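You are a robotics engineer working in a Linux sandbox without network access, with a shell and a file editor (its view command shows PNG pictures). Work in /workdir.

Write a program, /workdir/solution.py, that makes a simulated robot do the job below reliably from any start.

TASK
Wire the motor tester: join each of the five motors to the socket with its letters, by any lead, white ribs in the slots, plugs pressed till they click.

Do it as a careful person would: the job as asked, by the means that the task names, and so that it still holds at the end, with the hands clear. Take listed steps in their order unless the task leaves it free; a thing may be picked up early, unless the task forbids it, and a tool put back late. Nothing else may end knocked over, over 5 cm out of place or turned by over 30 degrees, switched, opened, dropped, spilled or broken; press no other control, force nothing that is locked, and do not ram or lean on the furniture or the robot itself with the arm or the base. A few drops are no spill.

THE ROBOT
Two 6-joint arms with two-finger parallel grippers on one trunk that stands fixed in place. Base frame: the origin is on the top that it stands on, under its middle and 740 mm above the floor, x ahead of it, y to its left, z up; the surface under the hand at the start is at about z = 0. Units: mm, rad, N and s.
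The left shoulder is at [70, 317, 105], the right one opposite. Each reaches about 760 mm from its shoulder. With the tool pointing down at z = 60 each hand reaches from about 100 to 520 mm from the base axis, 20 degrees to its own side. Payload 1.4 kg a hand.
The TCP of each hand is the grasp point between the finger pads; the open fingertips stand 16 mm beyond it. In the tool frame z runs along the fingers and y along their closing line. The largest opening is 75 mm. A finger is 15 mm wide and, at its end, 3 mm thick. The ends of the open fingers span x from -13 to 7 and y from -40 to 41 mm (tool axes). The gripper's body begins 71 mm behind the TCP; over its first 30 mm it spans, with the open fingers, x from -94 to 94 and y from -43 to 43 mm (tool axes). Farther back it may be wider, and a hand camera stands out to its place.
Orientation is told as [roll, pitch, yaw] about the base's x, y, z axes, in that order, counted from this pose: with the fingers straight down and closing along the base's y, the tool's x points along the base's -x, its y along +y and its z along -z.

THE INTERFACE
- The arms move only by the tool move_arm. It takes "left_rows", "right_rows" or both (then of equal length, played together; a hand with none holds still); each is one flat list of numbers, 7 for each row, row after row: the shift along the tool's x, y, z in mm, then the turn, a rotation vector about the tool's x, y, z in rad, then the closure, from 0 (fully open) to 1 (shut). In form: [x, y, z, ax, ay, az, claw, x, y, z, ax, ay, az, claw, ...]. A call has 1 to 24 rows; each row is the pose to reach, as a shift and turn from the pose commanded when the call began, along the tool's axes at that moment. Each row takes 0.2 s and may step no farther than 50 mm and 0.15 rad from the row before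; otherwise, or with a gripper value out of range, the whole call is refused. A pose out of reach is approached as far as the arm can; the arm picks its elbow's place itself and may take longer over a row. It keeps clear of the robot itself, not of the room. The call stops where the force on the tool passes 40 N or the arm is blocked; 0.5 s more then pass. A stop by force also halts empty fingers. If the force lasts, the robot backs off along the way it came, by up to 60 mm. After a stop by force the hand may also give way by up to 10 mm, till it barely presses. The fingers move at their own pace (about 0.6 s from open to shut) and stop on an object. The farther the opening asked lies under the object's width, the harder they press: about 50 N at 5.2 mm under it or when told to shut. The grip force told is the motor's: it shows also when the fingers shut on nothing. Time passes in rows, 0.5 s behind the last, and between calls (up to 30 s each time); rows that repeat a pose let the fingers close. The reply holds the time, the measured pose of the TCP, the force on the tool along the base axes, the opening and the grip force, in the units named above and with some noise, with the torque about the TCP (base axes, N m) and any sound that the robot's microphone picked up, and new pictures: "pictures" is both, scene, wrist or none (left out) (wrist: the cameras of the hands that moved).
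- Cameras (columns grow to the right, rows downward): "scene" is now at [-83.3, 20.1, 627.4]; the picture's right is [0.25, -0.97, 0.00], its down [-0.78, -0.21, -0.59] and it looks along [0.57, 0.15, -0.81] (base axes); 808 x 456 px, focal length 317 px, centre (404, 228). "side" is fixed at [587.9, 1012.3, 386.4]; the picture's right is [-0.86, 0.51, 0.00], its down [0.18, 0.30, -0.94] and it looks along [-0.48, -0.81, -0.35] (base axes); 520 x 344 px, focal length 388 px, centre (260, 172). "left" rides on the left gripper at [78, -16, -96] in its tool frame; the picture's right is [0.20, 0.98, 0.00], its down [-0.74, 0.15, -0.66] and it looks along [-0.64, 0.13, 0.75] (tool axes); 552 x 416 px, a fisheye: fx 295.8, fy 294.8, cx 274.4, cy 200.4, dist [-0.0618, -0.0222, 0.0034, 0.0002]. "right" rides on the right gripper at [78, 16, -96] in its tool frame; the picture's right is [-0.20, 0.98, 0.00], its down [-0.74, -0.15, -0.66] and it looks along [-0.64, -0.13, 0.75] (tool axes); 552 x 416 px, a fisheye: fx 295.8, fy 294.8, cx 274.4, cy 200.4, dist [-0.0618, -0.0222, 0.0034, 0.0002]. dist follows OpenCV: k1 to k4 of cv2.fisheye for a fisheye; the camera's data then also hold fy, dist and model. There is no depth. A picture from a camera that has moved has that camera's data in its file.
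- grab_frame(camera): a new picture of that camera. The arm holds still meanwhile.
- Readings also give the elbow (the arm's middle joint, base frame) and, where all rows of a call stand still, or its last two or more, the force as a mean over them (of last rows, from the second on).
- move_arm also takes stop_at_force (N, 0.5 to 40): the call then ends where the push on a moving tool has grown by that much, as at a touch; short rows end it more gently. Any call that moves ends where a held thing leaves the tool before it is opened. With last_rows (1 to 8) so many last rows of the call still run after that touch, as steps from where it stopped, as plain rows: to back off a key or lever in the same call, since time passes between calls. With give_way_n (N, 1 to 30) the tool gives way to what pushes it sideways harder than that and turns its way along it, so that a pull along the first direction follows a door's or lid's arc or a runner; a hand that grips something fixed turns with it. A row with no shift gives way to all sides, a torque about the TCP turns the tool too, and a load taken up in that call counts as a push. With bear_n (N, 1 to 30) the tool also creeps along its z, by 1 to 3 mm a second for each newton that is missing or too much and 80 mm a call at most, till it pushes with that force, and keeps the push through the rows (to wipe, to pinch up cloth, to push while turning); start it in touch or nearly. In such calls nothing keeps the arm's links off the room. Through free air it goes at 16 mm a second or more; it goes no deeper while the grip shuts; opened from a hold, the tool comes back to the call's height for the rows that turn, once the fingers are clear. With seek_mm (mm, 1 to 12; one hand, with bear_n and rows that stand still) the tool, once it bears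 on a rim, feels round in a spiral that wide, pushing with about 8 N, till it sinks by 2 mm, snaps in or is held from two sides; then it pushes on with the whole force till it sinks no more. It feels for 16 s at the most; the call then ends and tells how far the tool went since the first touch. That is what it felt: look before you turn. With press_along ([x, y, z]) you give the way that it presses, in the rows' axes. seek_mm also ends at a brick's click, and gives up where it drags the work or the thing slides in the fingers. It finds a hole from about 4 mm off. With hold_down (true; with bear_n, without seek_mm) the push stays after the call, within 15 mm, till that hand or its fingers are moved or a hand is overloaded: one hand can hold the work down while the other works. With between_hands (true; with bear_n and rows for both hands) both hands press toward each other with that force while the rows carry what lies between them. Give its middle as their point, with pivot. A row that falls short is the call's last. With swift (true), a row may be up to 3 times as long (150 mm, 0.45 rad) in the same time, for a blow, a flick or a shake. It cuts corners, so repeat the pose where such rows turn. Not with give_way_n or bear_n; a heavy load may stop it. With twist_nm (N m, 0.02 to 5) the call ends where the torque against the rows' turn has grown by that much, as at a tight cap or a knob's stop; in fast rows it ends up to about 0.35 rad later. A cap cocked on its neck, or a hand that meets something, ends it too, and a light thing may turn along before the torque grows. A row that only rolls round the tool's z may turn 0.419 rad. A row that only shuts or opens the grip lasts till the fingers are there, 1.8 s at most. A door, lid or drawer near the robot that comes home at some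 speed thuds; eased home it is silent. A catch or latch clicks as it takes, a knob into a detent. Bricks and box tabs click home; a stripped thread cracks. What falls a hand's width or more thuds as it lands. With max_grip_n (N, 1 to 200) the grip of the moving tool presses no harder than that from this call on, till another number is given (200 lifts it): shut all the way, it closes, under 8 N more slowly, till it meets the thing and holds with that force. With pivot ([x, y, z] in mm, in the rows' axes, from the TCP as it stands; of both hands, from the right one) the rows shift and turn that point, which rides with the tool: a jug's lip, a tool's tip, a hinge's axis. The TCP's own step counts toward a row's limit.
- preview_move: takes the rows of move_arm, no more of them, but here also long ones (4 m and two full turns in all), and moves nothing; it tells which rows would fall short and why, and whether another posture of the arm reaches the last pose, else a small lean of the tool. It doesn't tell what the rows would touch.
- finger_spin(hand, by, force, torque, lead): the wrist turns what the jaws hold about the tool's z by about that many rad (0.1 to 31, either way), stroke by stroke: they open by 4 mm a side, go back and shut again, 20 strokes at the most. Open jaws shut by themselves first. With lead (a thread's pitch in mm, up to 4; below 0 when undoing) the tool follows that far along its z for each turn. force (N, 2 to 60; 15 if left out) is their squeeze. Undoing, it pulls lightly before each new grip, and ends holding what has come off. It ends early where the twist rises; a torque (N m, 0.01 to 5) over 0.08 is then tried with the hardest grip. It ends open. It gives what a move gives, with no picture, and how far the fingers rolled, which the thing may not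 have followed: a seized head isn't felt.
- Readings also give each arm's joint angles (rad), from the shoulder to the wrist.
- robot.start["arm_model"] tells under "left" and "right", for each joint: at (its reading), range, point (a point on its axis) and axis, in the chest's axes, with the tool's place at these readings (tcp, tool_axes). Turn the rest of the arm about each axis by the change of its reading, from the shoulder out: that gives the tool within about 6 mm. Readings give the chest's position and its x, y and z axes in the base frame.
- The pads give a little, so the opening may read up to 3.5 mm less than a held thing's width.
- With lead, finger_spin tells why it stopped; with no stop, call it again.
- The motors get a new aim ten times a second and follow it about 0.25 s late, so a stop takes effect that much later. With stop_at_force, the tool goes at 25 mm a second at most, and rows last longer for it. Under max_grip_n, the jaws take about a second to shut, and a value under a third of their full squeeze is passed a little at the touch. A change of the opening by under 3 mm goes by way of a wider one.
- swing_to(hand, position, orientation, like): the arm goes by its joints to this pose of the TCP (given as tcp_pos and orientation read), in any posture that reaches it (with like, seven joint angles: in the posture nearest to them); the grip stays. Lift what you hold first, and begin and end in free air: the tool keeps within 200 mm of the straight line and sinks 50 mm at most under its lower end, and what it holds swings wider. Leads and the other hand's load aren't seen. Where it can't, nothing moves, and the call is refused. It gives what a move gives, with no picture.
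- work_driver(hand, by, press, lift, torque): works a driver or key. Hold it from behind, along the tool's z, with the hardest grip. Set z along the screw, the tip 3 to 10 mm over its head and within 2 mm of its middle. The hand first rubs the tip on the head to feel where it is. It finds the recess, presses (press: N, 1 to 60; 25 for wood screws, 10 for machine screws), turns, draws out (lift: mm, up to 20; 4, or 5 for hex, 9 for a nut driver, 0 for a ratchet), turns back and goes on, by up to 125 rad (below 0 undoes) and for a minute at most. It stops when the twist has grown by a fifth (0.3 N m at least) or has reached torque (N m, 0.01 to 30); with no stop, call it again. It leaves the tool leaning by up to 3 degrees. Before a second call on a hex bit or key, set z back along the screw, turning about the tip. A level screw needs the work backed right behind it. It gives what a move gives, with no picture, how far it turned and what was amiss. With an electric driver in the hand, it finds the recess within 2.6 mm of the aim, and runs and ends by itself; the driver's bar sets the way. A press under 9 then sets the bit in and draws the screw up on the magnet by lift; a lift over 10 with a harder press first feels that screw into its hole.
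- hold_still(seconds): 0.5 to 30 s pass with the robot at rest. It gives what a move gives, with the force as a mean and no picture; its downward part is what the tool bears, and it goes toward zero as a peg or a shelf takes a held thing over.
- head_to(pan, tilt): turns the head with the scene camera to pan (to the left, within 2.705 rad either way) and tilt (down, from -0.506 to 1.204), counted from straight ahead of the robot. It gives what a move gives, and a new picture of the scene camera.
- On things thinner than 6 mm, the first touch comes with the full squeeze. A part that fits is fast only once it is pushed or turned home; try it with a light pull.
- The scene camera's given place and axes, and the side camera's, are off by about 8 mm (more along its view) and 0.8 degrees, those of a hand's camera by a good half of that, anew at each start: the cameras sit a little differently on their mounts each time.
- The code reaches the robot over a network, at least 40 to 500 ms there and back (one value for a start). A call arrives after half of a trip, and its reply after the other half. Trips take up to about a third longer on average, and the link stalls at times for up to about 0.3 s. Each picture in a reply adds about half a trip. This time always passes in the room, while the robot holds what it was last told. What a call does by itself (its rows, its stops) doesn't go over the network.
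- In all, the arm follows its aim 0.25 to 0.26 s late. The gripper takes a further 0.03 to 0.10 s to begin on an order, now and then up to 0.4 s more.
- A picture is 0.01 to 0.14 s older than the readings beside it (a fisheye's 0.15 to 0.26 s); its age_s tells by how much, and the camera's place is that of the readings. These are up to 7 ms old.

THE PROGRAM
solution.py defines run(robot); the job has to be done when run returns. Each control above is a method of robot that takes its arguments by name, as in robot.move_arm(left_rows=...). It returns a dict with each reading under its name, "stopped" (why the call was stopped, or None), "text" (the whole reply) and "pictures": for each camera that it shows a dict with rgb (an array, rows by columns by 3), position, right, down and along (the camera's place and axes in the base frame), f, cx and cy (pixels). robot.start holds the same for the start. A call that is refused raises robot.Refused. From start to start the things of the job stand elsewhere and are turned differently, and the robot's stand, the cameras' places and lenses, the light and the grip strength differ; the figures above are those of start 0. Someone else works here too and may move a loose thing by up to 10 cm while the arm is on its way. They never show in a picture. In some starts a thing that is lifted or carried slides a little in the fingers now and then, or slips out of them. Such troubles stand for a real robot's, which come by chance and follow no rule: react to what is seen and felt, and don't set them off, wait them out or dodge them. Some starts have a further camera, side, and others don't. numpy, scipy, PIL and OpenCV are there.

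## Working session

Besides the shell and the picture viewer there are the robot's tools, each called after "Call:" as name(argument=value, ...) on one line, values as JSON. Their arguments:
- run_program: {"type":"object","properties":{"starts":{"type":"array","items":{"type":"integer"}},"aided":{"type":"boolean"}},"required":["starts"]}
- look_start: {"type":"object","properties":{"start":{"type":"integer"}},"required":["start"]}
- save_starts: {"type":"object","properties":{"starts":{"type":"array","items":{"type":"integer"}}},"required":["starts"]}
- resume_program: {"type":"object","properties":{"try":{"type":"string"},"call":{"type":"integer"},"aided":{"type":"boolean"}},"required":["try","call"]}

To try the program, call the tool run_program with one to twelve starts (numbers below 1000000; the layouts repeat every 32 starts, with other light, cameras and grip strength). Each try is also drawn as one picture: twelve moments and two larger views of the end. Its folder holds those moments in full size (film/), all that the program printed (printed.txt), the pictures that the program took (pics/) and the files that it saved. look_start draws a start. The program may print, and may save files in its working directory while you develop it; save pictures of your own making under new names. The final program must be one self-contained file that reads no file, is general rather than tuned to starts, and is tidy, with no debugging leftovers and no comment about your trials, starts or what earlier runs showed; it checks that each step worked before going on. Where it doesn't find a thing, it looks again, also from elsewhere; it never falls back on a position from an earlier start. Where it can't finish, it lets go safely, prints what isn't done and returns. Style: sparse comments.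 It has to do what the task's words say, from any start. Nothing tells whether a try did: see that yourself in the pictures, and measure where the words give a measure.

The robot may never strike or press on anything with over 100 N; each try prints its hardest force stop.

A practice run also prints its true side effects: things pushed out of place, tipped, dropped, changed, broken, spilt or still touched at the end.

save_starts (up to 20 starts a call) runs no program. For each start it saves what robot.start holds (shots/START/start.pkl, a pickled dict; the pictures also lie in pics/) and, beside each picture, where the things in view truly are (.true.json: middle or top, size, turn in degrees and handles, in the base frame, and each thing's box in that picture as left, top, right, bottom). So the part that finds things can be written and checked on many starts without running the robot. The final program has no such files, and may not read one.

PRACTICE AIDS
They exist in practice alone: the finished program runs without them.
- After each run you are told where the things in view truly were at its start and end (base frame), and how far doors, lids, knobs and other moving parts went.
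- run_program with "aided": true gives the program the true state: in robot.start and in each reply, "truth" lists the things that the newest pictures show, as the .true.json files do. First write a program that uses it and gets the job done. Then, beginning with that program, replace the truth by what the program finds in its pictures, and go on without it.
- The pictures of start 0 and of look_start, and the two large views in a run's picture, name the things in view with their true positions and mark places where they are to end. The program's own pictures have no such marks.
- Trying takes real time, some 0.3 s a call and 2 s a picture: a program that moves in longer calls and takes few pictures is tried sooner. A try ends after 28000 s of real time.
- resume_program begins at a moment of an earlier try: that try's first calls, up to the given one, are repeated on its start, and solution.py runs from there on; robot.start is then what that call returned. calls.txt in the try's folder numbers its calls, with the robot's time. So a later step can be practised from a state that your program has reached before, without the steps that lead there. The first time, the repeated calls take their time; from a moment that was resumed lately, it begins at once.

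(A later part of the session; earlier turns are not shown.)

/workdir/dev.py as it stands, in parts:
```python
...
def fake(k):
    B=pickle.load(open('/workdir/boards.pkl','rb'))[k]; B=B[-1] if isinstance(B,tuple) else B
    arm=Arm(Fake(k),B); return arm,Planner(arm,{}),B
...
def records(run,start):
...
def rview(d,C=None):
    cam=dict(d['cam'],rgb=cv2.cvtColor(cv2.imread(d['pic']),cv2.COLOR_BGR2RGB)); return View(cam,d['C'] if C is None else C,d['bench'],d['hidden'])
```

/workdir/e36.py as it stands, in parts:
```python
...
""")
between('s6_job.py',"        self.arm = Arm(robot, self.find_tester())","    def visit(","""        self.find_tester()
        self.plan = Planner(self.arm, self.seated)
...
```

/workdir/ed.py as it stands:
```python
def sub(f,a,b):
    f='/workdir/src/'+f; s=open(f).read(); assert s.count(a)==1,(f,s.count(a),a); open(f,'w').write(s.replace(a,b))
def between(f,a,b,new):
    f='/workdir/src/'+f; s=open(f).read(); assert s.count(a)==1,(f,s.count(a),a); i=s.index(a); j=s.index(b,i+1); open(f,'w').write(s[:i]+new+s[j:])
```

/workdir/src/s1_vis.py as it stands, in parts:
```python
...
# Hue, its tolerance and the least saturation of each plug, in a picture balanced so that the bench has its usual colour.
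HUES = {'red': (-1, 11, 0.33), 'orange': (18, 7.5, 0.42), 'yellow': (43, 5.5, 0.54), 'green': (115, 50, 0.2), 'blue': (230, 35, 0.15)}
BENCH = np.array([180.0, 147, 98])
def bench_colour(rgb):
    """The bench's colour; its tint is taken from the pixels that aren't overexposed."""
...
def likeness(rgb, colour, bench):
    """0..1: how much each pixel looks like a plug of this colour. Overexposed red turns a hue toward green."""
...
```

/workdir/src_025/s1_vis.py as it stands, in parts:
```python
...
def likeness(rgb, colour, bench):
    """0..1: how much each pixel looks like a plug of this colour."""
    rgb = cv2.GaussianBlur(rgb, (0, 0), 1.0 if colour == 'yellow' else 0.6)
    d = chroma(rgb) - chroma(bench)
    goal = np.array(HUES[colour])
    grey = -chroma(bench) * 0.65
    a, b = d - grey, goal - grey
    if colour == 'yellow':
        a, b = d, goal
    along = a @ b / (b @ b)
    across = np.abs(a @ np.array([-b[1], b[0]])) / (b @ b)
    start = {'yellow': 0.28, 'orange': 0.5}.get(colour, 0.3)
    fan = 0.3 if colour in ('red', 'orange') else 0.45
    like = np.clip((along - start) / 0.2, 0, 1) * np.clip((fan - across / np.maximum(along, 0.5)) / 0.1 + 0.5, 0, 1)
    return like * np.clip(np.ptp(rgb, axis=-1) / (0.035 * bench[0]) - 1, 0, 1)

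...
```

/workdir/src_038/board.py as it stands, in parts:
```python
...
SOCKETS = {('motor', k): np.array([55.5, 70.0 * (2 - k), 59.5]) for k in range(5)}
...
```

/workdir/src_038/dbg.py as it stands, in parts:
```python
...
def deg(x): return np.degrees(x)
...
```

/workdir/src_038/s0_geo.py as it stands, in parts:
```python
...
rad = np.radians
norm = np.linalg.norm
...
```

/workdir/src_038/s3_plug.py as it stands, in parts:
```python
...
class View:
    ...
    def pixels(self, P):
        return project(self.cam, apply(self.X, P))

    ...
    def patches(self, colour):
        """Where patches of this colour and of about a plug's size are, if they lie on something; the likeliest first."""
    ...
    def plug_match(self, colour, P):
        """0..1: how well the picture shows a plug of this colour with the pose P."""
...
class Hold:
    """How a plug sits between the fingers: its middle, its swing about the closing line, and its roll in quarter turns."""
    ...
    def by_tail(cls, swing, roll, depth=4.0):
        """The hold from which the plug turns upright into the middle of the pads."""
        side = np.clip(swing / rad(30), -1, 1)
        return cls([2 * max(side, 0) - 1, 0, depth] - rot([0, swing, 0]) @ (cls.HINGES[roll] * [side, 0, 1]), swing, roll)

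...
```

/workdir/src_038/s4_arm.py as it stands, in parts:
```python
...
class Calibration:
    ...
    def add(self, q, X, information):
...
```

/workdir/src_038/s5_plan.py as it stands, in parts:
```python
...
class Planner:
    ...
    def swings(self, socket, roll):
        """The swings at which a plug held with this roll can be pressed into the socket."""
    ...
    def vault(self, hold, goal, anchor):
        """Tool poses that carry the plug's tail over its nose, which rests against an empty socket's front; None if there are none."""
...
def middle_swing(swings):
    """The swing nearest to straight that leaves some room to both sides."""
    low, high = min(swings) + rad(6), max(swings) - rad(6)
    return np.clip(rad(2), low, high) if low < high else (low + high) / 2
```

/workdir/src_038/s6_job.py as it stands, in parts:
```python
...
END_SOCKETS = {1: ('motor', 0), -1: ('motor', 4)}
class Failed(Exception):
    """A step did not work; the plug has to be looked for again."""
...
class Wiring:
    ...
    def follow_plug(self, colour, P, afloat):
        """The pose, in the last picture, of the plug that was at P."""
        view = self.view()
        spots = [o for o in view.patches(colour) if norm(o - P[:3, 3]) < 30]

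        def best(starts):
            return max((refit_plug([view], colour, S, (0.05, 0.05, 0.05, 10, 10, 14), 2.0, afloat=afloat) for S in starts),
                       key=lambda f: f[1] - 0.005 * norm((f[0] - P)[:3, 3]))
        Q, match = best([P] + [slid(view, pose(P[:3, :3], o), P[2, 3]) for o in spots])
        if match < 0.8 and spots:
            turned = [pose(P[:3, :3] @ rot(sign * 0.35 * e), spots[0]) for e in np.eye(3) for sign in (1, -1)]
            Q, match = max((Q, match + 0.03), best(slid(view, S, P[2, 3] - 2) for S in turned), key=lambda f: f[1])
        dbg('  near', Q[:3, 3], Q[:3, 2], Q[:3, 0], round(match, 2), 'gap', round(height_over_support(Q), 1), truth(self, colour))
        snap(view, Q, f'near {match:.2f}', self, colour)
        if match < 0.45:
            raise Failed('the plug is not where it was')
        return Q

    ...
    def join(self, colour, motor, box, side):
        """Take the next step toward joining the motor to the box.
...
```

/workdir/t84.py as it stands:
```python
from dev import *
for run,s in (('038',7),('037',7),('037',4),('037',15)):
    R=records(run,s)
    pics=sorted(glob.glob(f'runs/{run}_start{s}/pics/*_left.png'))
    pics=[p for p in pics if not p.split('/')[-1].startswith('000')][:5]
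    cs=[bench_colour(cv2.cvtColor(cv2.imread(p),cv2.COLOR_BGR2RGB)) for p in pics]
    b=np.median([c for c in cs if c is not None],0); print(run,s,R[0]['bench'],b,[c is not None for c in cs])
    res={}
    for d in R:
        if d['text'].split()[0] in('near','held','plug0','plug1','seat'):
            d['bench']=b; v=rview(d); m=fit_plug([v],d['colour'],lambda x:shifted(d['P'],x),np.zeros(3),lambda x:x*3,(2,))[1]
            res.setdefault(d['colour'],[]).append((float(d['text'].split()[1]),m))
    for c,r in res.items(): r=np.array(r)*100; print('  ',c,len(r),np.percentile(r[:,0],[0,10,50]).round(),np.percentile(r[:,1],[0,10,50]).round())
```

```bash
cd /workdir && cat > t85.py <<'E'
from dev import *
for run,s in (('038',7),('037',7)):
  R=records(run,s)
  for b in ([254,215,146],[262,215,146],[270,215,146],[280,218,146]):
    b=np.array(b,float); res={}
    for d in R:
        if d['text'].split()[0] in('near','held','plug0','plug1','seat'):
            d['bench']=b; v=rview(d); m=v.plug_match(d['colour'],d['P'])
            res.setdefault(d['colour'],[]).append(m)
    print(b,' '.join(f"{c} {np.percentile(np.array(r)*100,[0,10,50]).round()}" for c,r in res.items()))
d=records('038',7)[43]; v=rview(d); u=v.pixels(d['P'][:3,3]).round().astype(int)
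print(v.image[u[1]-12:u[1]+13:6,u[0]-6:u[0]+7:6].reshape(-1,3).astype(int).tolist()); print(v.image[u[1]-10,u[0]+25],v.image[u[1]-10,u[0]+80],v.image[u[1]-30,u[0]-20])
E
python3 t85.py
```

```text
[254. 215. 146.] blue [43. 68. 76.] yellow [29. 49. 78.]
[262. 215. 146.] blue [43. 70. 78.] yellow [45. 71. 85.]
[270. 215. 146.] blue [43. 71. 79.] yellow [39. 71. 84.]
[280. 218. 146.] blue [43. 72. 80.] yellow [36. 70. 84.]
[254. 215. 146.] blue [44. 58. 77.] yellow [43. 55. 78.] red [55. 64. 75.] green [66. 70. 80.] orange [57. 65. 81.]
[262. 215. 146.] blue [44. 59. 79.] yellow [45. 68. 83.] red [54. 64. 75.] green [67. 70. 81.] orange [60. 66. 82.]
[270. 215. 146.] blue [45. 61. 79.] yellow [39. 67. 83.] red [52. 63. 74.] green [68. 70. 82.] orange [64. 67. 83.]
[280. 218. 146.] blue [45. 63. 80.] yellow [37. 64. 82.] red [53. 64. 74.] green [67. 71. 82.] orange [65. 68. 84.]
[[133, 92, 15], [85, 59, 8], [19, 16, 11], [124, 87, 19], [117, 82, 19], [110, 75, 2], [153, 117, 52], [147, 113, 53], [148, 113, 50], [166, 129, 61], [156, 121, 57], [154, 118, 54], [181, 138, 62], [174, 133, 60], [171, 130, 55]]
[161. 127.  82.] [212. 169. 105.] [136. 106.  68.]
```

```bash
cd /workdir && python3 - <<'E'
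from ed import *
between('s1_vis.py','def bench_colour(rgb):','def likeness(','''def bench_colour(rgb):
    """The bench's colour; its share of red is taken from the pixels that aren't overexposed."""
    small = rgb[::4, ::4].astype(np.float32)
    hue, saturation, value = cv2.split(cv2.cvtColor(small / 255, cv2.COLOR_RGB2HSV))
    bench = (hue > 22) & (hue < 55) & (saturation > 0.28) & (saturation < 0.62) & (value > 0.4)
    if bench.sum() < 300:
        return None
    dim = small[bench & (value <= max(0.85, np.percentile(value[bench], 5)))]
    _, green, blue = np.median(small[bench], 0)
    return np.array([green * np.median(dim[:, 0] / dim[:, 1]), green, blue])


''')
E
python3 t84.py
```

```text
038 7 [254. 215. 146.] [254.4 215.  146. ] [True, True, True, True, True]
   blue 28 [69. 79. 88.] [44. 76. 87.]
   yellow 35 [29. 55. 85.] [32. 55. 87.]
037 7 [254. 215. 146.] [254.1 215.  146. ] [True, True, True, True, True]
   blue 58 [59. 72. 87.] [46. 63. 85.]
   yellow 73 [46. 61. 84.] [47. 63. 81.]
   red 37 [64. 69. 85.] [64. 68. 84.]
   green 31 [68. 76. 88.] [68. 76. 87.]
   orange 35 [65. 67. 86.] [65. 68. 86.]
037 4 [198. 154. 102.] [198.1 154.  102. ] [True, True, True, True, True]
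   blue 52 [ 0. 67. 87.] [ 0. 68. 87.]
   orange 42 [60. 64. 86.] [60. 65. 86.]
   red 48 [63. 67. 82.] [63. 66. 82.]
   green 32 [65. 68. 86.] [65. 69. 88.]
   yellow 38 [39. 61. 83.] [39. 61. 80.]
037 15 [202. 169. 117.] [202.2 169.  117. ] [True, True, True, True, True]
   green 34 [64. 74. 92.] [64. 74. 91.]
   orange 33 [62. 68. 87.] [62. 68. 87.]
   blue 52 [56. 74. 90.] [56. 74. 88.]
   red 36 [59. 72. 86.] [59. 71. 86.]
   yellow 31 [65. 71. 90.] [65. 71. 89.]
```

```bash
cd /workdir && python3 - <<'E'
from ed import *
between('s1_vis.py','def bench_colour(rgb):','def likeness(','''def bench_colour(rgb):
    small = rgb[::4, ::4].astype(np.float32)
    hue, saturation, value = cv2.split(cv2.cvtColor(small / 255, cv2.COLOR_RGB2HSV))
    bench = (hue > 22) & (hue < 55) & (saturation > 0.28) & (saturation < 0.62) & (value > 0.4)
    return np.median(small[bench], 0) if bench.sum() > 300 else None


''')
E
cat > t85.py <<'E'
from dev import *
sets=[]
for run,s in (('038',7),('037',7),('037',4),('037',22),('037',15),('037',12),('037',9)):
    R=records(run,s); Y=[d for d in R if d['colour']=='yellow' and d['text'].split()[0] in('near','held','plug0','plug1','seat')]
    O=[d for d in R if d['text'].split()[0] in('near','plug0','plug1')]
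    sets.append((run,s,[(d,rview(d)) for d in Y],[rview(d) for d in O]))
for H in ((43,5.5,.54),(42,6.5,.54),(42,6.5,.57),(41.5,7,.58)):
    HUES['yellow']=H; out=[]
    for run,s,Y,O in sets:
        for _,v in Y: v.likes={}
        for v in O: v.likes={}
        m=np.array([v.plug_match('yellow',d['P']) for d,v in Y])*100
        out.append(f"{s}:{np.percentile(m,[0,10,50]).round().astype(int)} n{sum(len(v.patches('yellow')) for v in O)}")
    print(H,' '.join(out))
E
python3 t85.py
```

```text
(43, 5.5, 0.54) 7:[29 49 78] n21 7:[43 55 78] n32 4:[39 60 72] n41 22:[59 61 79] n32 15:[60 65 84] n30 12:[62 66 86] n29 9:[68 71 86] n56
(42, 6.5, 0.54) 7:[44 73 85] n28 7:[44 67 83] n32 4:[39 59 73] n41 22:[59 61 77] n75 15:[60 65 84] n31 12:[61 66 84] n29 9:[68 73 81] n83
(42, 6.5, 0.57) 7:[42 72 85] n28 7:[42 67 83] n32 4:[38 51 72] n41 22:[58 60 78] n50 15:[59 64 83] n31 12:[61 65 84] n29 9:[67 71 82] n61
(41.5, 7, 0.58) 7:[39 71 84] n27 7:[39 67 83] n32 4:[37 47 70] n42 22:[57 58 78] n63 15:[58 63 82] n31 12:[61 64 83] n31 9:[66 71 82] n69
```

```bash
cd /workdir && cat > t85.py <<'E'
from dev import *
import dev
sets=[]
for run,s in (('038',7),('037',7),('037',4),('037',22),('037',9)):
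    R=records(run,s); Y=[d for d in R if d['colour']=='yellow' and d['text'].split()[0] in('near','held','plug0','plug1','seat')]
    O=[d for d in R if d['text'].split()[0] in('near','plug0','plug1')]
    sets.append((run,s,[(d,rview(d)) for d in Y],[rview(d) for d in O]))
def mk(knee,slope):
  def likeness(rgb, colour, bench):
    rgb = cv2.GaussianBlur(rgb, (0, 0), 1.0 if colour == 'yellow' else 0.6)
    overexposed, rgb = rgb[..., 0] > 240, np.float32(rgb * BENCH / bench)
    hue, saturation, _ = cv2.split(cv2.cvtColor(rgb / 255, cv2.COLOR_RGB2HSV))
    middle, tolerance, least = HUES[colour]
    least=least+slope*np.maximum(0,knee-hue)
    off = ((hue - middle + 180) % 360 - 180) / tolerance
    off = np.abs(off) * np.where(overexposed & (off > 0), 0.35, 1)
    return np.clip(3 - 2.5 * off, 0, 1) * np.clip((saturation - least) / 0.08 + 0.5, 0, 1) * np.clip(np.ptp(rgb, axis=-1) / 6.3 - 1, 0, 1)
  return likeness
for H,ks in (((42,6.5,.54),(39,.03)),((42,6.5,.54),(40,.025)),((42.5,6.2,.54),(39,.02))):
    dev.HUES['yellow']=H; out=[]; dev.likeness=mk(*ks)
    for run,s,Y,O in sets:
        for _,v in Y: v.likes={}
        for v in O: v.likes={}
        m=np.array([v.plug_match('yellow',d['P']) for d,v in Y])*100
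        out.append(f"{s}:{np.percentile(m,[0,10,50]).round().astype(int)} n{sum(len(v.patches('yellow')) for v in O)}")
    print(H,ks,' '.join(out))
E
python3 t85.py
```

```text
(42, 6.5, 0.54) (39, 0.03) 7:[44 68 84] n27 7:[43 65 82] n32 4:[38 59 73] n42 22:[58 60 78] n37 9:[67 72 85] n59
(42, 6.5, 0.54) (40, 0.025) 7:[43 67 84] n27 7:[42 64 82] n32 4:[37 58 74] n42 22:[58 59 78] n35 9:[67 72 85] n59
(42.5, 6.2, 0.54) (39, 0.02) 7:[47 65 84] n24 7:[46 65 82] n32 4:[39 59 74] n42 22:[58 61 78] n34 9:[68 72 85] n60
```

```bash
cd /workdir && python3 - <<'E'
from ed import *
sub('s1_vis.py',"'yellow': (43, 5.5, 0.54)","'yellow': (42, 6.5, 0.54)")
sub('s1_vis.py',"""    off = ((hue - middle + 180) % 360 - 180) / tolerance
""","""    if colour == 'yellow':
        least = least + 0.025 * np.maximum(0, 40 - hue)  # the bench comes close to it in the shade
    off = ((hue - middle + 180) % 360 - 180) / tolerance
""")
sub('s6_job.py',"        if match < 0.45:\n            raise Failed('the plug is not where it was')","        if match < (0.3 if norm((Q - P)[:3, 3]) < 3 else 0.45):\n            raise Failed('the plug is not where it was')")
E
./X 038 15 330 360 | grep -v miss; ./X 038 2 300 345 | grep held;  cat t80.py; python3 t81.py 038
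```

```text
== ('orange', ('motor', 2), ('box', 4), -1) [('motor', 4)] t 336.6 call 138
plug [-74.4 -311.5 8.5] nose [-0.8 -0.6 -0.1] rib [-0.6 0.8 -0.1] 0.91 [0.0] <[-74 -311 8] y34 t88> # 53
plug [-74.9 -311.1 8.8] nose [-0.8 -0.6 -0.1] rib [0.6 -0.8 -0] 0.91 [0.0, 0.0] <[-74 -311 8] y34 t88> # 54
plug [-73.8 -310.8 7.6] nose [-0.8 -0.6 -0] rib [0.6 -0.8 -0] 0.92 [(0.5), 0.0, 0.0] <[-74 -311 8] y34 t88> # 55
grasp 0.74 -55 1 True
near [-74.1 -310.5 8.6] [-0.8 -0.6 -0.1] [0.6 -0.8 -0] 0.89 gap -0.0 <[-74 -311 8] y34 t88> # 56
near [-75.3 -310.7 9] [-0.8 -0.6 -0.1] [0.6 -0.8 -0] 0.88 gap 0.1 <[-75 -311 8] y34 t86> # 57
down [-3.3 -2 2.6] [-11.1 -0 16.2] -55 axis [-0.4 -0.3 -0.9] [-0.5, -0.4, 2.6] <[-76 -311 9] y37 t85>
skew 0
held [-7.9 0.8 15.1] -55 1 0.85 <[-74 -309 39] y56 t86> T[-7 -0 15] # 58
!! the plug is held the wrong way
lay [-8.9 -310.1 17.5] [0.7 0.5 -0.5]
laid [1 1 0.8] <[-18 -318 10] y171 t91> T[-7 1 14]
held [-12.8 -0.8 14] -67 1 0.87 <[-33 -245 41] y-143 t91> T[-13 -1 16] # 51
!! the plug is held the wrong way
held [-14.1 0.8 13.7] -80 1 0.88 <[-78 -281 45] y-81 t94> T[-13 -1 13] # 55
!! the plug is held the wrong way
from dev import *
seen=set()
for k in range(32):
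    arm,pl,B=fake(k); o=tuple((np.round((B[:2,3]-[297,270])/50)*50+[297,270]).astype(int))
    T=true_plugs(k,B)
    rev=[(c[0][0],g and (round(deg(g.hold.swing)),round(g.cost,1))) for c,P in T.items() for g in [pl.grasp(P,2,SWINGS[(SWINGS<0)&(SWINGS>rad(-71))])] if g]
    print(k,o,rev)
    if o in seen: continue
    seen.add(o); order=[[('motor',3),('box',1)],[('motor',2),('box',4)],[('motor',1),('box',0)],[('motor',0),('box',2)],[('motor',4),('box',3)]]; pl.seated.clear()
    for j,(side,(m,b)) in enumerate(zip((1,-1,1,1,-1),order)):
        pl.seated[END_SOCKETS[side]]='c%d'%j; sw=pl.swings(b,0); t=time.time()
        arc=pl.vault(Hold.by_tail(rad(-55),0),middle_swing(sw),SOCKETS[END_SOCKETS[side]])
        gs=[pl.grasp(pose(axes(-UP,heading(side*rad(be))*.98-.18*UP),(x,side*y,8)),0,SWINGS[(SWINGS<0)&(SWINGS>rad(-71))]) for x,y,be in ((30,310,100),(15,300,122),(-20,245,156))]
        print('    job',j,'goal',round(deg(middle_swing(sw))),arc and (arc[0][:3,3],round(deg(arc[0][2,0]))),[g and (round(deg(g.hold.swing)),round(g.cost,1)) for g in gs])
        del pl.seated[END_SOCKETS[side]]; pl.seated[m]=pl.seated[b]='c%d'%j
    pl.seated.clear()
 0@183  r3 w12.3 s-55/-61 c-10,16/-10,16 at-80,50 L21 g2 | e-5,-1 P-80,0,47t40 | e3,-0 P-69,0,53t4 || s-4/-1 c-0,26/3,20 m0.75 #24
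 0@363  r1 w12.2 s-54/-58 c-11,18/-10,18 at-80,-100 L21 g-6 | e-6,0 P-82,-1,48t36 | e6,-2 P-68,-2,50t1 || s-6/-6 c-1,28/1,23 m0.83 #54
 1@189  r0 w15.8 s-55/-58 c-9,18/-5,17 at-76,50 L21 g2 | e-5,1 P-80,1,52t39 | e-2,0 P-69,1,54t15 || s-14/-13 c-2,26/2,20 m0.77 #18
 1@384  r1 w12.4 s-55/-60 c-13,18/-13,18 at-82,-100 L21 g-10 | e-5,0 P-82,0,48t70 | e-2,-0 P-73,-2,52t55 || s-3/47 c-3,27/-4,22 m0.6 #48
10@228  r3 w12.2 s-57/-65 c-13,16/-15,17 at-83,50 L21 g2 | e-6,-1 P-82,0,45t43 | e1,0 P-70,0,50t10 || s-14/-8 c-3,26/0,24 m0.7 #30
10@410  r1 w12.2 s-54/-58 c-10,18/-9,18 at-79,-100 L21 g-22 | e-5,-0 P-81,0,48t36 | e1,-1 P-70,0,49t7 || s-26/-28 c-6,24/-4,23 m0.71 #61
13@182  r3 w12.2 s-55/-59 c-12,19/-9,19 at-80,50 L21 g2 | e-5,0 P-82,1,48t37 | e4,0 P-69,1,54t4 || s-4/-2 c-2,29/2,22 m0.76 #23
13@352  r1 w12.2 s-66/-70 c-13,15/-12,15 at-84,-100 L21 g-6 | e-6,2 P-85,1,48t47 | e8,-1 P-68,-3,54t1 || s0/-4 c-1,28/2,20 m0.83 #51
14@112  r0 w14.3 s-52/-64 c-10,16/-12,13 at-77,50 L21 g-10 | e-7,-2 P-78,0,48t42 LOST stopped in row 9 (left hand): the h
15@174  r3 w12.0 s-56/-61 c-12,18/-13,21 at-80,50 L21 g2 | e-6,-0 P-81,1,45t44 | e2,0 P-69,0,50t6 || s-8/-3 c-0,28/1,25 m0.82 #25
30@338  r1 w12.3 s-64/-67 c-15,18/-15,17 at-85,-100 L21 g2 | e-6,-1 P-84,-1,48t46 | e2,-0 P-71,-2,54t12 || s-9/-10 c-5,30/-1,23 m0.87 #51
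 4@164  r3 w12.2 s-55/-58 c-10,17/-11,18 at-79,0 L21 g2 | e-6,-0 P-81,0,47t39 | e4,-0 P-68,-1,52t1 || s2/0 c-0,28/3,22 m0.89 #23
 4@334  r3 w12.2 s-54/-58 c-12,20/-11,20 at-80,-100 L21 g2 | e-5,-0 P-81,0,48t37 | e4,-1 P-69,-2,51t6 || s-4/-3 c-1,29/2,25 m0.82 #51
 6@136  r3 w12.2 s-66/-68 c-13,16/-10,16 at-84,50 L21 g2 | e-5,-0 P-84,0,47t46 | e5,3 P-64,2,58t22 || s2/-19 c-1,29/-3,20 m0.39 #17
 6@327  r1 w12.2 s-59/-63 c-12,17/-10,17 at-81,-100 L21 g2 | e-5,0 P-83,0,49t41 | e-1,-1 P-71,-1,55t17 || s-11/-16 c-5,29/-0,20 m0.87 #46
 9@134  r3 w12.2 s-60/-65 c-12,19/-7,18 at-81,50 L21 g2 | e-6,-1 P-84,0,49t43 | e5,0 P-69,0,55t3 || s-1/0 c-1,30/4,22 m0.72 #17
 9@317  r1 w12.2 s-64/-69 c-14,17/-13,18 at-84,-100 L21 g-10 | e-5,-1 P-83,-1,46t46 | e6,0 P-68,-2,52t1 || s-7/-9 c-4,30/-1,24 m0.86 #50
```

```bash
cd /workdir && cat > t86.py <<'E'
from dev import *
seen=set()
for k in range(32):
    arm,pl,B=fake(k); o=tuple(int(v) for v in (np.round((B[:2,3]-[297,270])/50)*50+[297,270]))
    if o in seen: continue
    seen.add(o); order=[[('motor',3),('box',1)],[('motor',2),('box',4)],[('motor',1),('box',0)],[('motor',0),('box',2)],[('motor',4),('box',3)]]; pl.seated.clear(); line=[]
    for j,(side,(m,b)) in enumerate(zip((1,-1,1,1,-1),order)):
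        pl.seated[END_SOCKETS[side]]='c%d'%j; t=''
        for r in (0,1,3):
            sw=pl.swings(b,r)
            if not sw: t+=f' r{r}:-'; continue
            arc=pl.vault(Hold.by_tail(rad(-55),r),middle_swing(sw),SOCKETS[END_SOCKETS[side]])
            t+=f' r{r}:{deg(min(sw)):.0f}..{deg(max(sw)):.0f}'+('V' if arc else '')
        line.append(f'b{b[1]}'+t)
        del pl.seated[END_SOCKETS[side]]; pl.seated[m]=pl.seated[b]='c%d'%j
    print(k,o,' | '.join(line)); pl.seated.clear()
E
python3 t86.py
```

```text
0 (297, 270) b1 r0:-24..12V r1:-24..24V r3:-24..24V | b4 r0:-8..24V r1:-24..4V r3:-24..24V | b0 r0:-8..24V r1:-24..24V r3:-24..16V | b2 r0:-20..20V r1:-24..24V r3:-24..24V | b3 r0:-8..24V r1:-24..16V r3:-24..24V
2 (297, 170) b1 r0:-24..24V r1:-24..12V r3:-24..24V | b4 r0:-8..24V r1:- r3:-16..24V | b0 r0:-8..20V r1:-24..24V r3:-24..24V | b2 r0:-20..24V r1:-24..-4V r3:-24..24V | b3 r0:-8..24V r1:-24..-20V r3:-20..24V
3 (247, 270) b1 r0:-24..-8V r1:-24..24V r3:-24..20V | b4 r0:-8..24V r1:-24..-4V r3:-24..24V | b0 r0:-8..4V r1:-24..24V r3:-24..4V | b2 r0:-20..-4V r1:-24..24V r3:-24..24V | b3 r0:-8..20V r1:-24..12V r3:-24..24V
5 (247, 320) b1 r0:-24..8V r1:-24..24V r3:-24..8V | b4 r0:-8..20V r1:-24..12V r3:-24..24V | b0 r0:-8..24V r1:-24..24V r3:-24..-8V | b2 r0:-20..-8V r1:-24..24 r3:-24..20 | b3 r0:-8..-4V r1:-24..24 r3:-24..24
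6 (297, 320) b1 r0:-24..24V r1:-24..24V r3:-24..16V | b4 r0:-8..24V r1:-24..16V r3:-24..24V | b0 r0:-8..24V r1:-24..24V r3:-24..0V | b2 r0:-20..12V r1:-24..24V r3:-24..24V | b3 r0:-8..16V r1:-24..24V r3:-24..24V
10 (297, 220) b1 r0:-20..24V r1:-24..24V r3:-24..24V | b4 r0:-8..24V r1:-24..-16V r3:-20..24V | b0 r0:-8..20V r1:-24..24V r3:-24..24V | b2 r0:-20..24V r1:-24..16V r3:-24..24V | b3 r0:-8..24V r1:-24..0V r3:-24..24V
14 (247, 220) b1 r0:-24..-4V r1:-24..20V r3:-24..24V | b4 r0:-8..24V r1:- r3:-24..24V | b0 r0:-8..-8V r1:-24..24V r3:-24..24V | b2 r0:-20..24V r1:-24..8V r3:-24..24V | b3 r0:-8..24V r1:-24..-8V r3:-24..24V
```

```bash
cd /workdir && cat t77.py; python3 t77.py 037 038 | cut -c1-150 | sort | head -150
```

```text
# every throw: chirality at the pick of A, side, throw, and how B came to lie
import re,glob,numpy as np,sys
def vec(s): return np.array([float(x) for x in s.split()])
rows=[]
for d in sorted(glob.glob('runs/03[1-7]_start*')):
    try: L=open(d+'/log.txt').read().split('\n== ')
    except: continue
    chir={}
    for i,b in enumerate(L):
        head=b.split('\n')[0]; m=re.match(r"\('(\w+)'",head)
        if not m or '  throw' not in b: continue
        col=m[1]; t=float(re.search(r' t ([\d.]+)',head)[1])
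        pre=b[:b.index('  throw')]
        th=vec(re.search(r'throw \[(.*?)\]',b)[1]); side=np.sign(th[1])
        dn=[l for l in pre.split('\n') if l.startswith('  down')]
        nr=[l for l in pre.split('\n') if l.startswith('  near')]
        c='re'
        if dn and nr:
            v=[vec(x) for x in re.findall(r'\[(.*?)\]',nr[-1])[:3]]; T=[vec(x) for x in re.findall(r'<\[(.*?)\]',nr[-1])]
            if len(T)==2:
                o=max(T,key=lambda q:np.linalg.norm(q-v[0]))-v[0]; y=np.cross(v[1],v[2]); c='%+d'%(o@y*side)
            else: c='?'
            c+=' A(%d,%d)'%(v[0][0],v[0][1])
        if 'pressed True' not in b or i+1>=len(L): continue
        nb=L[i+1]
        if not nb.startswith("('%s'"%col): continue
        pl=[l for l in nb.split('\n') if l.startswith('  plug')]
        if not pl: continue
        v=[vec(x) for x in re.findall(r'\[(.*?)\]',pl[-1])[:3]]; p,n,r=v; M=np.array([1,side,1]); p,n,r=p*M,n*M,r*M
        al=np.degrees(np.arctan2(p[1]-140,p[0]-55)); be=np.degrees(np.arctan2(n[1],n[0]))%360
        print(d[5:],'t%4d'%t,col[0],'L' if side>0 else 'R','%-20s'%c,'thr(%d,%d)'%(th[0],abs(th[1])),'B(%4d,%4d,%2d)'%tuple(p),'al%4d be%4d dip%3d ribup %+.1f'%(al,be,np.degrees(np.arcsin(-n[2])),r[2]),'DOWN'*int(r[2]<-.6),'UP'*int(r[2]>.6))
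035_start0 t  29 r L +43 A(-67,233)       thr(-85,235) B( -47, 246, 9) al 133 be 161 dip  5 ribup +0.3  
035_start0 t 139 r L re                   thr(-85,255) B(   7, 301, 8) al 106 be 126 dip  5 ribup +0.1  
035_start10 t  30 b L +44 A(6,245)         thr(-85,235) B( -28, 237, 8) al 130 be 150 dip  0 ribup -0.0  
035_start10 t 251 o R +44 A(-84,-233)      thr(-85,235) B( -23, 258, 6) al 123 be 150 dip  0 ribup -0.0  
035_start14 t  18 b L +25 A(2,229)         thr(-85,235) B( -59, 231, 8) al 141 be 161 dip  5 ribup -0.4  
035_start14 t 155 b L re                   thr(-85,255) B(-114, 264, 6) al 143 be 156 dip  0 ribup +1.0  UP
035_start15 t  23 b L +40 A(-49,229)       thr(-85,235) B( -16, 254,10) al 121 be 156 dip  0 ribup +0.5  
035_start15 t 121 b L re                   thr(-85,255) B( -56, 244, 7) al 136 be 156 dip  5 ribup +0.1  
035_start15 t 257 b L re                   thr(-85,255) B( -37, 266, 8) al 125 be 216 dip  0 ribup -0.9 DOWN 
035_start2 t  18 r L +45 A(-71,221)       thr(-85,235) B( -24, 250, 7) al 125 be 150 dip  0 ribup -0.0  
035_start2 t 204 o R +44 A(20,-234)       thr(-85,235) B( -25, 229, 7) al 131 be 161 dip  0 ribup +0.2  
035_start22 t  19 b L +43 A(8,232)         thr(-85,235) B( -22, 235, 9) al 129 be 156 dip  5 ribup -0.2  
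035_start22 t 225 y R +46 A(-87,-233)      thr(-85,235) B(   0, 312, 9) al 107 be 126 dip 11 ribup -0.1  
035_start28 t  18 b L +43 A(8,222)         thr(-85,235) B( -12, 238,11) al 124 be 150 dip-11 ribup +0.3  
035_start28 t 243 o R +46 A(0,-257)        thr(-85,235) B( -19, 243, 7) al 125 be 156 dip  0 ribup +0.2  
035_start3 t  16 b L +45 A(-76,214)       thr(-85,235) B( -22, 244, 7) al 126 be 150 dip  0 ribup -0.1  
035_start3 t 178 y R +47 A(-140,-226)     thr(-45,235) B(  25, 299,10) al 100 be 119 dip-11 ribup -0.4  
035_start30 t  17 b L +42 A(-39,234)       thr(-85,235) B(  -5, 270, 8) al 114 be 138 dip  0 ribup +0.0  
035_start30 t 182 b L re                   thr(-85,255) B( -19, 235, 5) al 127 be 156 dip  0 ribup -1.0 DOWN 
035_start30 t 241 b L re                   thr(-85,255) B(-121, 241, 6) al 150 be 209 dip  0 ribup -0.9 DOWN 
035_start5 t  31 b L +44 A(-23,228)       thr(-85,235) B(  -1, 282, 8) al 111 be 135 dip-11 ribup -0.2  
035_start5 t 213 o R +44 A(13,-226)       thr(-85,235) B( -18, 246, 9) al 124 be 156 dip  0 ribup +0.2  
035_start6 t  19 r L +43 A(-96,222)       thr(-85,235) B(   0, 270, 9) al 112 be 147 dip  5 ribup +0.3  
035_start6 t 129 r L re                   thr(-85,255) B( -23, 322, 9) al 113 be 135 dip 11 ribup +0.1  
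036_start10 t  30 b L +44 A(7,244)         thr(-85,235) B( -26, 237, 8) al 130 be 156 dip  0 ribup +0.1  
036_start10 t 204 o R +45 A(-82,-234)      thr(-85,235) B( -26, 266, 7) al 122 be 150 dip  0 ribup +0.0  
036_start10 t 392 g L +44 A(109,223)       thr(-85,235) B( -25, 256, 8) al 124 be 150 dip  0 ribup +0.0  
036_start10 t 582 r L +45 A(-147,184)      thr(-85,235) B( -27, 252,10) al 126 be 150 dip -5 ribup +0.4  
036_start10 t 909 r L re                   thr(-85,255) B( -32, 255, 7) al 127 be 216 dip  0 ribup -0.9 DOWN 
036_start10 t 976 r L re                   thr(-70,285) B( -58, 204, 7) al 150 be 246 dip  0 ribup -0.9 DOWN 
036_start10 t1041 r L re                   thr(-120,225) B( -71, 237, 8) al 142 be 225 dip  0 ribup -0.7 DOWN 
036_start10 t1103 r L re                   thr(-30,280) B(  38, 312, 7) al  95 be 174 dip  0 ribup -1.0 DOWN 
036_start10 t1161 r L re                   thr(-100,270) B( -61, 253, 8) al 135 be 216 dip  0 ribup -0.8 DOWN 
036_start10 t1225 r L re                   thr(-85,235) B( -58, 254, 8) al 134 be 216 dip  0 ribup -0.7 DOWN 
036_start10 t1285 r L re                   thr(-85,255) B( -63, 247, 8) al 137 be 216 dip  0 ribup -0.7 DOWN 
036_start10 t1379 r L re                   thr(-70,285) B( -22, 234, 8) al 129 be 233 dip  0 ribup -0.8 DOWN 
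036_start10 t1441 r L re                   thr(-120,225) B( -57, 221,11) al 144 be 233 dip-11 ribup +0.2  
036_start14 t  18 b L +28 A(2,229)         thr(-85,235) B( -11, 225,11) al 127 be 156 dip-11 ribup +0.6  
036_start14 t  91 b L re                   thr(-85,255) B( -96, 261, 9) al 141 be 161 dip 11 ribup +0.9  UP
036_start14 t 230 y R +45 A(-81,-272)      thr(-65,235) B(  11, 281, 6) al 107 be 135 dip  0 ribup -0.0  
036_start14 t1172 r L +39 A(-168,221)      thr(-85,235) B( -42, 248, 7) al 131 be 156 dip -5 ribup -0.0  
036_start14 t1353 o R +44 A(118,-213)      thr(-45,235) B(  21, 270, 8) al 104 be 135 dip  0 ribup -0.0  
036_start2 t  18 b L +41 A(16,264)        thr(-85,235) B( -14, 232, 9) al 126 be 156 dip -5 ribup +0.8  UP
036_start2 t 167 o R +43 A(19,-235)       thr(-85,235) B( -31, 224,11) al 135 be 156 dip -5 ribup +0.4  
036_start2 t 237 o R re                   thr(-85,255) B( -22, 200, 9) al 142 be 168 dip  0 ribup +0.3  
036_start2 t 309 o R re                   thr(-70,285) B( -26, 224,11) al 133 be 156 dip-11 ribup +0.2  
036_start2 t 444 r L +44 A(-71,222)       thr(-85,235) B( -23, 260, 8) al 123 be 143 dip  0 ribup +0.0  
036_start2 t 617 g L +43 A(183,228)       thr(-85,235) B( -19, 253, 9) al 123 be 150 dip -5 ribup +0.1  
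036_start2 t 770 y R +42 A(-135,-190)     thr(-85,235) B( -44, 238, 8) al 135 be 161 dip  0 ribup +0.1  
036_start6 t  19 b L +42 A(18,240)        thr(-85,235) B(  -7, 263,11) al 116 be 143 dip-11 ribup +0.3  
036_start6 t 194 o R +44 A(66,-260)       thr(-85,235) B(  36, 310, 5) al  96 be  95 dip  0 ribup -1.0 DOWN 
036_start6 t 384 o R re                   thr(-85,255) B( -98, 215, 5) al 153 be 156 dip  0 ribup -1.0 DOWN 
036_start6 t 456 o R re                   thr(-70,285) B(  66, 292, 5) al  85 be  84 dip  0 ribup -1.0 DOWN 
036_start6 t 520 o R re                   thr(-120,225) B( -88, 233, 6) al 146 be 143 dip  0 ribup -1.0 DOWN 
036_start6 t 591 o R re                   thr(-30,280) B( -31, 259, 9) al 125 be 147 dip  0 ribup -0.3  
036_start6 t 759 r L +42 A(-97,222)       thr(-85,235) B(  -6, 285, 7) al 112 be 135 dip  0 ribup -0.1  
036_start6 t 993 g L +44 A(164,232)       thr(-85,235) B(   0, 276, 8) al 112 be 135 dip -5 ribup +0.0  
036_start6 t1157 y R +46 A(-126,-235)     thr(-85,235) B( -24, 253, 8) al 124 be 150 dip  0 ribup +0.0  
037_start0 t  29 b L +43 A(24,235)        thr(-85,255) B( -19, 207, 9) al 137 be 174 dip  5 ribup +0.2  
037_start0 t 191 o R +44 A(83,-252)       thr(-85,255) B( -45, 263, 7) al 129 be 156 dip  0 ribup +0.0  
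037_start0 t 370 r L +43 A(-67,234)       thr(-85,255) B( -27, 226, 9) al 133 be 130 dip 17 ribup -1.0 DOWN 
037_start0 t 533 r L re                   thr(-85,235) B(  27, 251, 9) al 104 be  11 dip -5 ribup +0.0  
037_start0 t 716 r L re                   thr(-85,255) B(  52, 205,10) al  92 be 299 dip -5 ribup -0.1  
037_start0 t 908 r L re                   thr(-70,285) B(  41, 234, 9) al  98 be 156 dip 17 ribup -0.9 DOWN 
037_start0 t1016 r L re                   thr(-120,225) B(  24, 212, 8) al 113 be  84 dip  0 ribup -0.0  
037_start0 t1073 r L re                   thr(-30,280) B(  63, 218,10) al  83 be  77 dip 17 ribup -0.9 DOWN 
037_start0 t1132 r L re                   thr(-100,270) B(  34, 222, 9) al 104 be  90 dip  0 ribup -0.6  
037_start0 t1217 r L re                   thr(-85,255) B(  29, 212,11) al 109 be  84 dip -5 ribup -0.4  
037_start1 t  76 b L +42 A(-3,279)        thr(-85,235) B( -22, 236,11) al 128 be 156 dip -5 ribup +0.5  
037_start1 t 146 b L re                   thr(-85,255) B(  36, 338, 8) al  95 be 113 dip  5 ribup +0.1  
037_start1 t 375 o R +50 A(72,-265)       thr(-85,235) B(  23, 308, 7) al 100 be 122 dip 11 ribup -1.0 DOWN 
037_start1 t 642 r L +40 A(-74,224)       thr(-85,235) B(  -5, 234, 9) al 122 be 143 dip  0 ribup +0.3  
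037_start1 t1035 g L +23 A(90,264)        thr(-85,235) B( -29, 252, 8) al 126 be 150 dip  0 ribup -0.0  
037_start11 t  31 b L +44 A(6,224)         thr(-85,235) B( -26, 239, 8) al 129 be 150 dip  0 ribup +0.3  
037_start11 t 204 o R +46 A(117,-234)      thr(-85,235) B(   0, 312, 6) al 107 be 126 dip  0 ribup -0.0  
037_start11 t 401 g L +44 A(84,270)        thr(-85,235) B( -21, 234, 9) al 129 be 156 dip -5 ribup +0.8  UP
037_start11 t 475 g L re                   thr(-85,255) B(  -5, 313, 8) al 109 be 126 dip  5 ribup -0.4  
037_start11 t 642 r L +44 A(-154,162)      thr(-85,235) B(  25, 314, 9) al  99 be 119 dip -5 ribup -0.3  
037_start11 t 856 y R +44 A(-184,-116)     thr(-85,235) B(  -3, 299, 7) al 110 be 126 dip -5 ribup -0.1  
037_start12 t  19 b L +42 A(-13,244)       thr(-85,235) B( -21, 245, 8) al 126 be 150 dip  5 ribup -0.7 DOWN 
037_start12 t 108 b L re                   thr(-85,255) B(  13, 296, 8) al 104 be 126 dip  5 ribup -0.0  
037_start12 t 292 o R +42 A(33,-232)       thr(-85,235) B(   7, 286, 7) al 108 be 135 dip  0 ribup +0.0  
037_start12 t 518 r L +40 A(-107,225)      thr(-85,235) B( -21, 260, 7) al 122 be 147 dip  0 ribup +0.0  
037_start12 t 694 g L +36 A(99,262)        thr(-85,235) B( -21, 258, 8) al 122 be 147 dip -5 ribup +0.0  
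037_start12 t 863 y R +45 A(-57,-220)      thr(-85,235) B(   0, 305, 6) al 108 be 126 dip -5 ribup +0.0  
037_start13 t  29 b L +43 A(-4,236)        thr(-85,235) B( -26, 237,11) al 130 be 156 dip-11 ribup +0.4  
037_start13 t 182 o R +45 A(100,-240)      thr(-85,235) B(   0, 289, 7) al 110 be 135 dip  0 ribup +0.0  
037_start13 t 366 r L +43 A(-90,239)       thr(-85,235) B(  48, 333, 6) al  92 be 101 dip  5 ribup -1.0 DOWN 
037_start13 t 611 r L re                   thr(-85,255) B(  39, 243, 9) al  98 be  18 dip  5 ribup +0.6  
037_start13 t 660 r L re                   thr(-70,285) B(  66, 251, 9) al  84 be 237 dip  5 ribup -0.8 DOWN 
037_start13 t 762 r L re                   thr(-120,225) B(  67, 249,10) al  83 be 246 dip 17 ribup -0.8 DOWN 
037_start13 t 940 r L re                   thr(-30,280) B(  35, 246,12) al 100 be 341 dip 23 ribup -0.9 DOWN 
037_start13 t1156 g L +42 A(151,257)       thr(-85,235) B( -14, 249, 9) al 122 be 156 dip  0 ribup +0.4  
037_start15 t  22 g L +39 A(32,230)        thr(-85,255) B( -15, 212,10) al 134 be 161 dip -5 ribup +0.2  
037_start15 t 180 o R +43 A(21,-218)       thr(-85,255) B( -51, 327,10) al 119 be 135 dip  5 ribup -0.1  
037_start15 t 350 b L +40 A(-49,228)       thr(-85,255) B(  -1, 253, 5) al 116 be 113 dip  0 ribup -1.0 DOWN 
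037_start15 t 545 b L re                   thr(-85,235) B( 131, 256, 8) al  56 be 108 dip  0 ribup +0.1  
037_start15 t 683 r L +45 A(-189,200)      thr(-85,255) B( -16, 247,10) al 123 be 122 dip 17 ribup -0.2  
037_start15 t 936 y R +46 A(-66,-273)      thr(-85,255) B( -15, 275, 7) al 117 be 143 dip  0 ribup -0.1  
037_start22 t  19 b L +43 A(9,231)         thr(-85,235) B( -26, 233, 9) al 131 be 156 dip  5 ribup -0.2  
037_start22 t 228 o R +45 A(38,-264)       thr(-85,235) B(   1, 287, 6) al 109 be 135 dip  0 ribup +0.0  
037_start22 t 441 r L +43 A(-179,181)      thr(-85,235) B( -26, 245,11) al 127 be 150 dip-11 ribup +0.4  
037_start22 t 683 g L -44 A(159,229)       thr(-85,235) B( -23, 212, 8) al 137 be 150 dip  0 ribup +0.0  
037_start22 t 921 y R +47 A(-87,-234)      thr(-85,235) B(   1, 303, 6) al 108 be 131 dip  0 ribup +0.0  
037_start30 t  21 b L +42 A(-38,234)       thr(-85,255) B( -20, 208,10) al 137 be 174 dip 11 ribup -0.3  
037_start30 t 193 o R +45 A(66,-257)       thr(-85,255) B(  34, 331, 6) al  96 be 119 dip  0 ribup +0.0  
037_start30 t 384 g L +43 A(69,220)        thr(-85,255) B( -14, 218,10) al 131 be 161 dip-11 ribup +0.2  
037_start30 t 549 r L +44 A(-155,152)      thr(-85,255) B(   5, 228,12) al 119 be 139 dip 30 ribup -0.6  
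037_start30 t 636 r L re                   thr(-85,235) B(   4, 306, 6) al 106 be 119 dip  5 ribup -1.0 DOWN 
037_start30 t 878 r L re                   thr(-85,255) B(  -7, 259, 8) al 117 be 209 dip  5 ribup -0.9 DOWN 
037_start30 t 992 r L re                   thr(-70,285) B( -15, 265, 9) al 119 be 203 dip  5 ribup -0.9 DOWN 
037_start30 t1152 r L re                   thr(-120,225) B(   0, 277,13) al 112 be 192 dip 23 ribup -0.5  
037_start4 t  44 b L +46 A(23,241)        thr(-85,235) B( -13, 236,12) al 125 be 156 dip-11 ribup +0.5  
037_start4 t 113 b L re                   thr(-85,255) B(  25, 324, 8) al  98 be 113 dip  5 ribup +0.0  
037_start4 t 263 o R +45 A(7,-266)        thr(-65,235) B(   4, 290, 5) al 108 be 135 dip  0 ribup +0.0  
037_start4 t 446 r L +45 A(-63,220)       thr(-85,235) B( -18, 257, 7) al 121 be 147 dip  0 ribup -0.1  
037_start4 t 721 g L +44 A(175,249)       thr(-85,235) B(  -7, 244, 8) al 120 be 150 dip  0 ribup -0.1  
037_start4 t 881 y R +45 A(-131,-247)     thr(-55,235) B(  16, 302, 6) al 103 be 126 dip  0 ribup -0.0  
037_start7 t  22 b L +27 A(2,255)         thr(-85,235) B(  27, 279, 7) al 101 be 143 dip -5 ribup +1.0  UP
037_start7 t 124 b L re                   thr(-85,255) B(  -6, 279, 5) al 113 be 135 dip  0 ribup +1.0  UP
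037_start7 t 356 y R -42 A(-131,-261)     thr(-85,235) B(  -1, 199,13) al 133 be 153 dip 30 ribup -0.4  
037_start7 t 713 r L +43 A(-83,249)       thr(-85,235) B(  16, 306, 9) al 102 be 122 dip-11 ribup -0.3  
037_start7 t 904 g L +37 A(32,375)        thr(-85,235) B(  20, 264, 7) al 105 be 135 dip  0 ribup -0.0  
037_start7 t1083 o R +46 A(141,-260)      thr(-85,235) B(  -5, 247, 8) al 119 be 150 dip  0 ribup +0.1  
037_start8 t  28 b L +42 A(23,255)        thr(-85,235) B( -70, 263, 9) al 135 be 156 dip  0 ribup -0.3  
037_start8 t 199 o R +44 A(56,-236)       thr(-85,235) B(  15, 293, 6) al 104 be 131 dip  0 ribup +0.0  
037_start8 t 379 r L +46 A(-114,211)      thr(-85,235) B( -24, 255, 8) al 124 be 150 dip  0 ribup -0.1  
037_start8 t 861 g L -17 A(1,245)         thr(-85,235) B(  -9, 204, 6) al 135 be 209 dip  0 ribup -1.0 DOWN 
037_start8 t1082 g L re                   thr(-85,255) B(  55, 246, 9) al  90 be 220 dip 17 ribup -0.9 DOWN 
037_start8 t1199 g L re                   thr(-70,285) B(  39, 245,10) al  98 be  49 dip 17 ribup +0.0  
037_start8 t1242 g L re                   thr(-120,225) B( -20, 215,13) al 134 be 243 dip 30 ribup -0.8 DOWN 
037_start9 t  28 b L +42 A(-12,248)       thr(-85,235) B( -26, 238, 8) al 129 be 156 dip  5 ribup -0.9 DOWN 
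037_start9 t 328 o R +46 A(113,-227)      thr(-75,235) B(   9, 297, 6) al 106 be 126 dip  0 ribup +0.0  
037_start9 t 504 g L +43 A(108,262)       thr(-85,235) B( -26, 250, 7) al 126 be 156 dip  0 ribup +0.0  
037_start9 t 710 r L +41 A(-179,151)      thr(-85,235) B( -22, 248, 9) al 125 be 150 dip -5 ribup +0.2  
037_start9 t 889 y R +44 A(-169,-144)     thr(-85,235) B(  16, 303, 8) al 103 be 122 dip 11 ribup -1.0 DOWN 
037_start9 t1057 y R re                   thr(-85,255) B(  -8, 229, 8) al 125 be 246 dip 11 ribup -1.0 DOWN 
```

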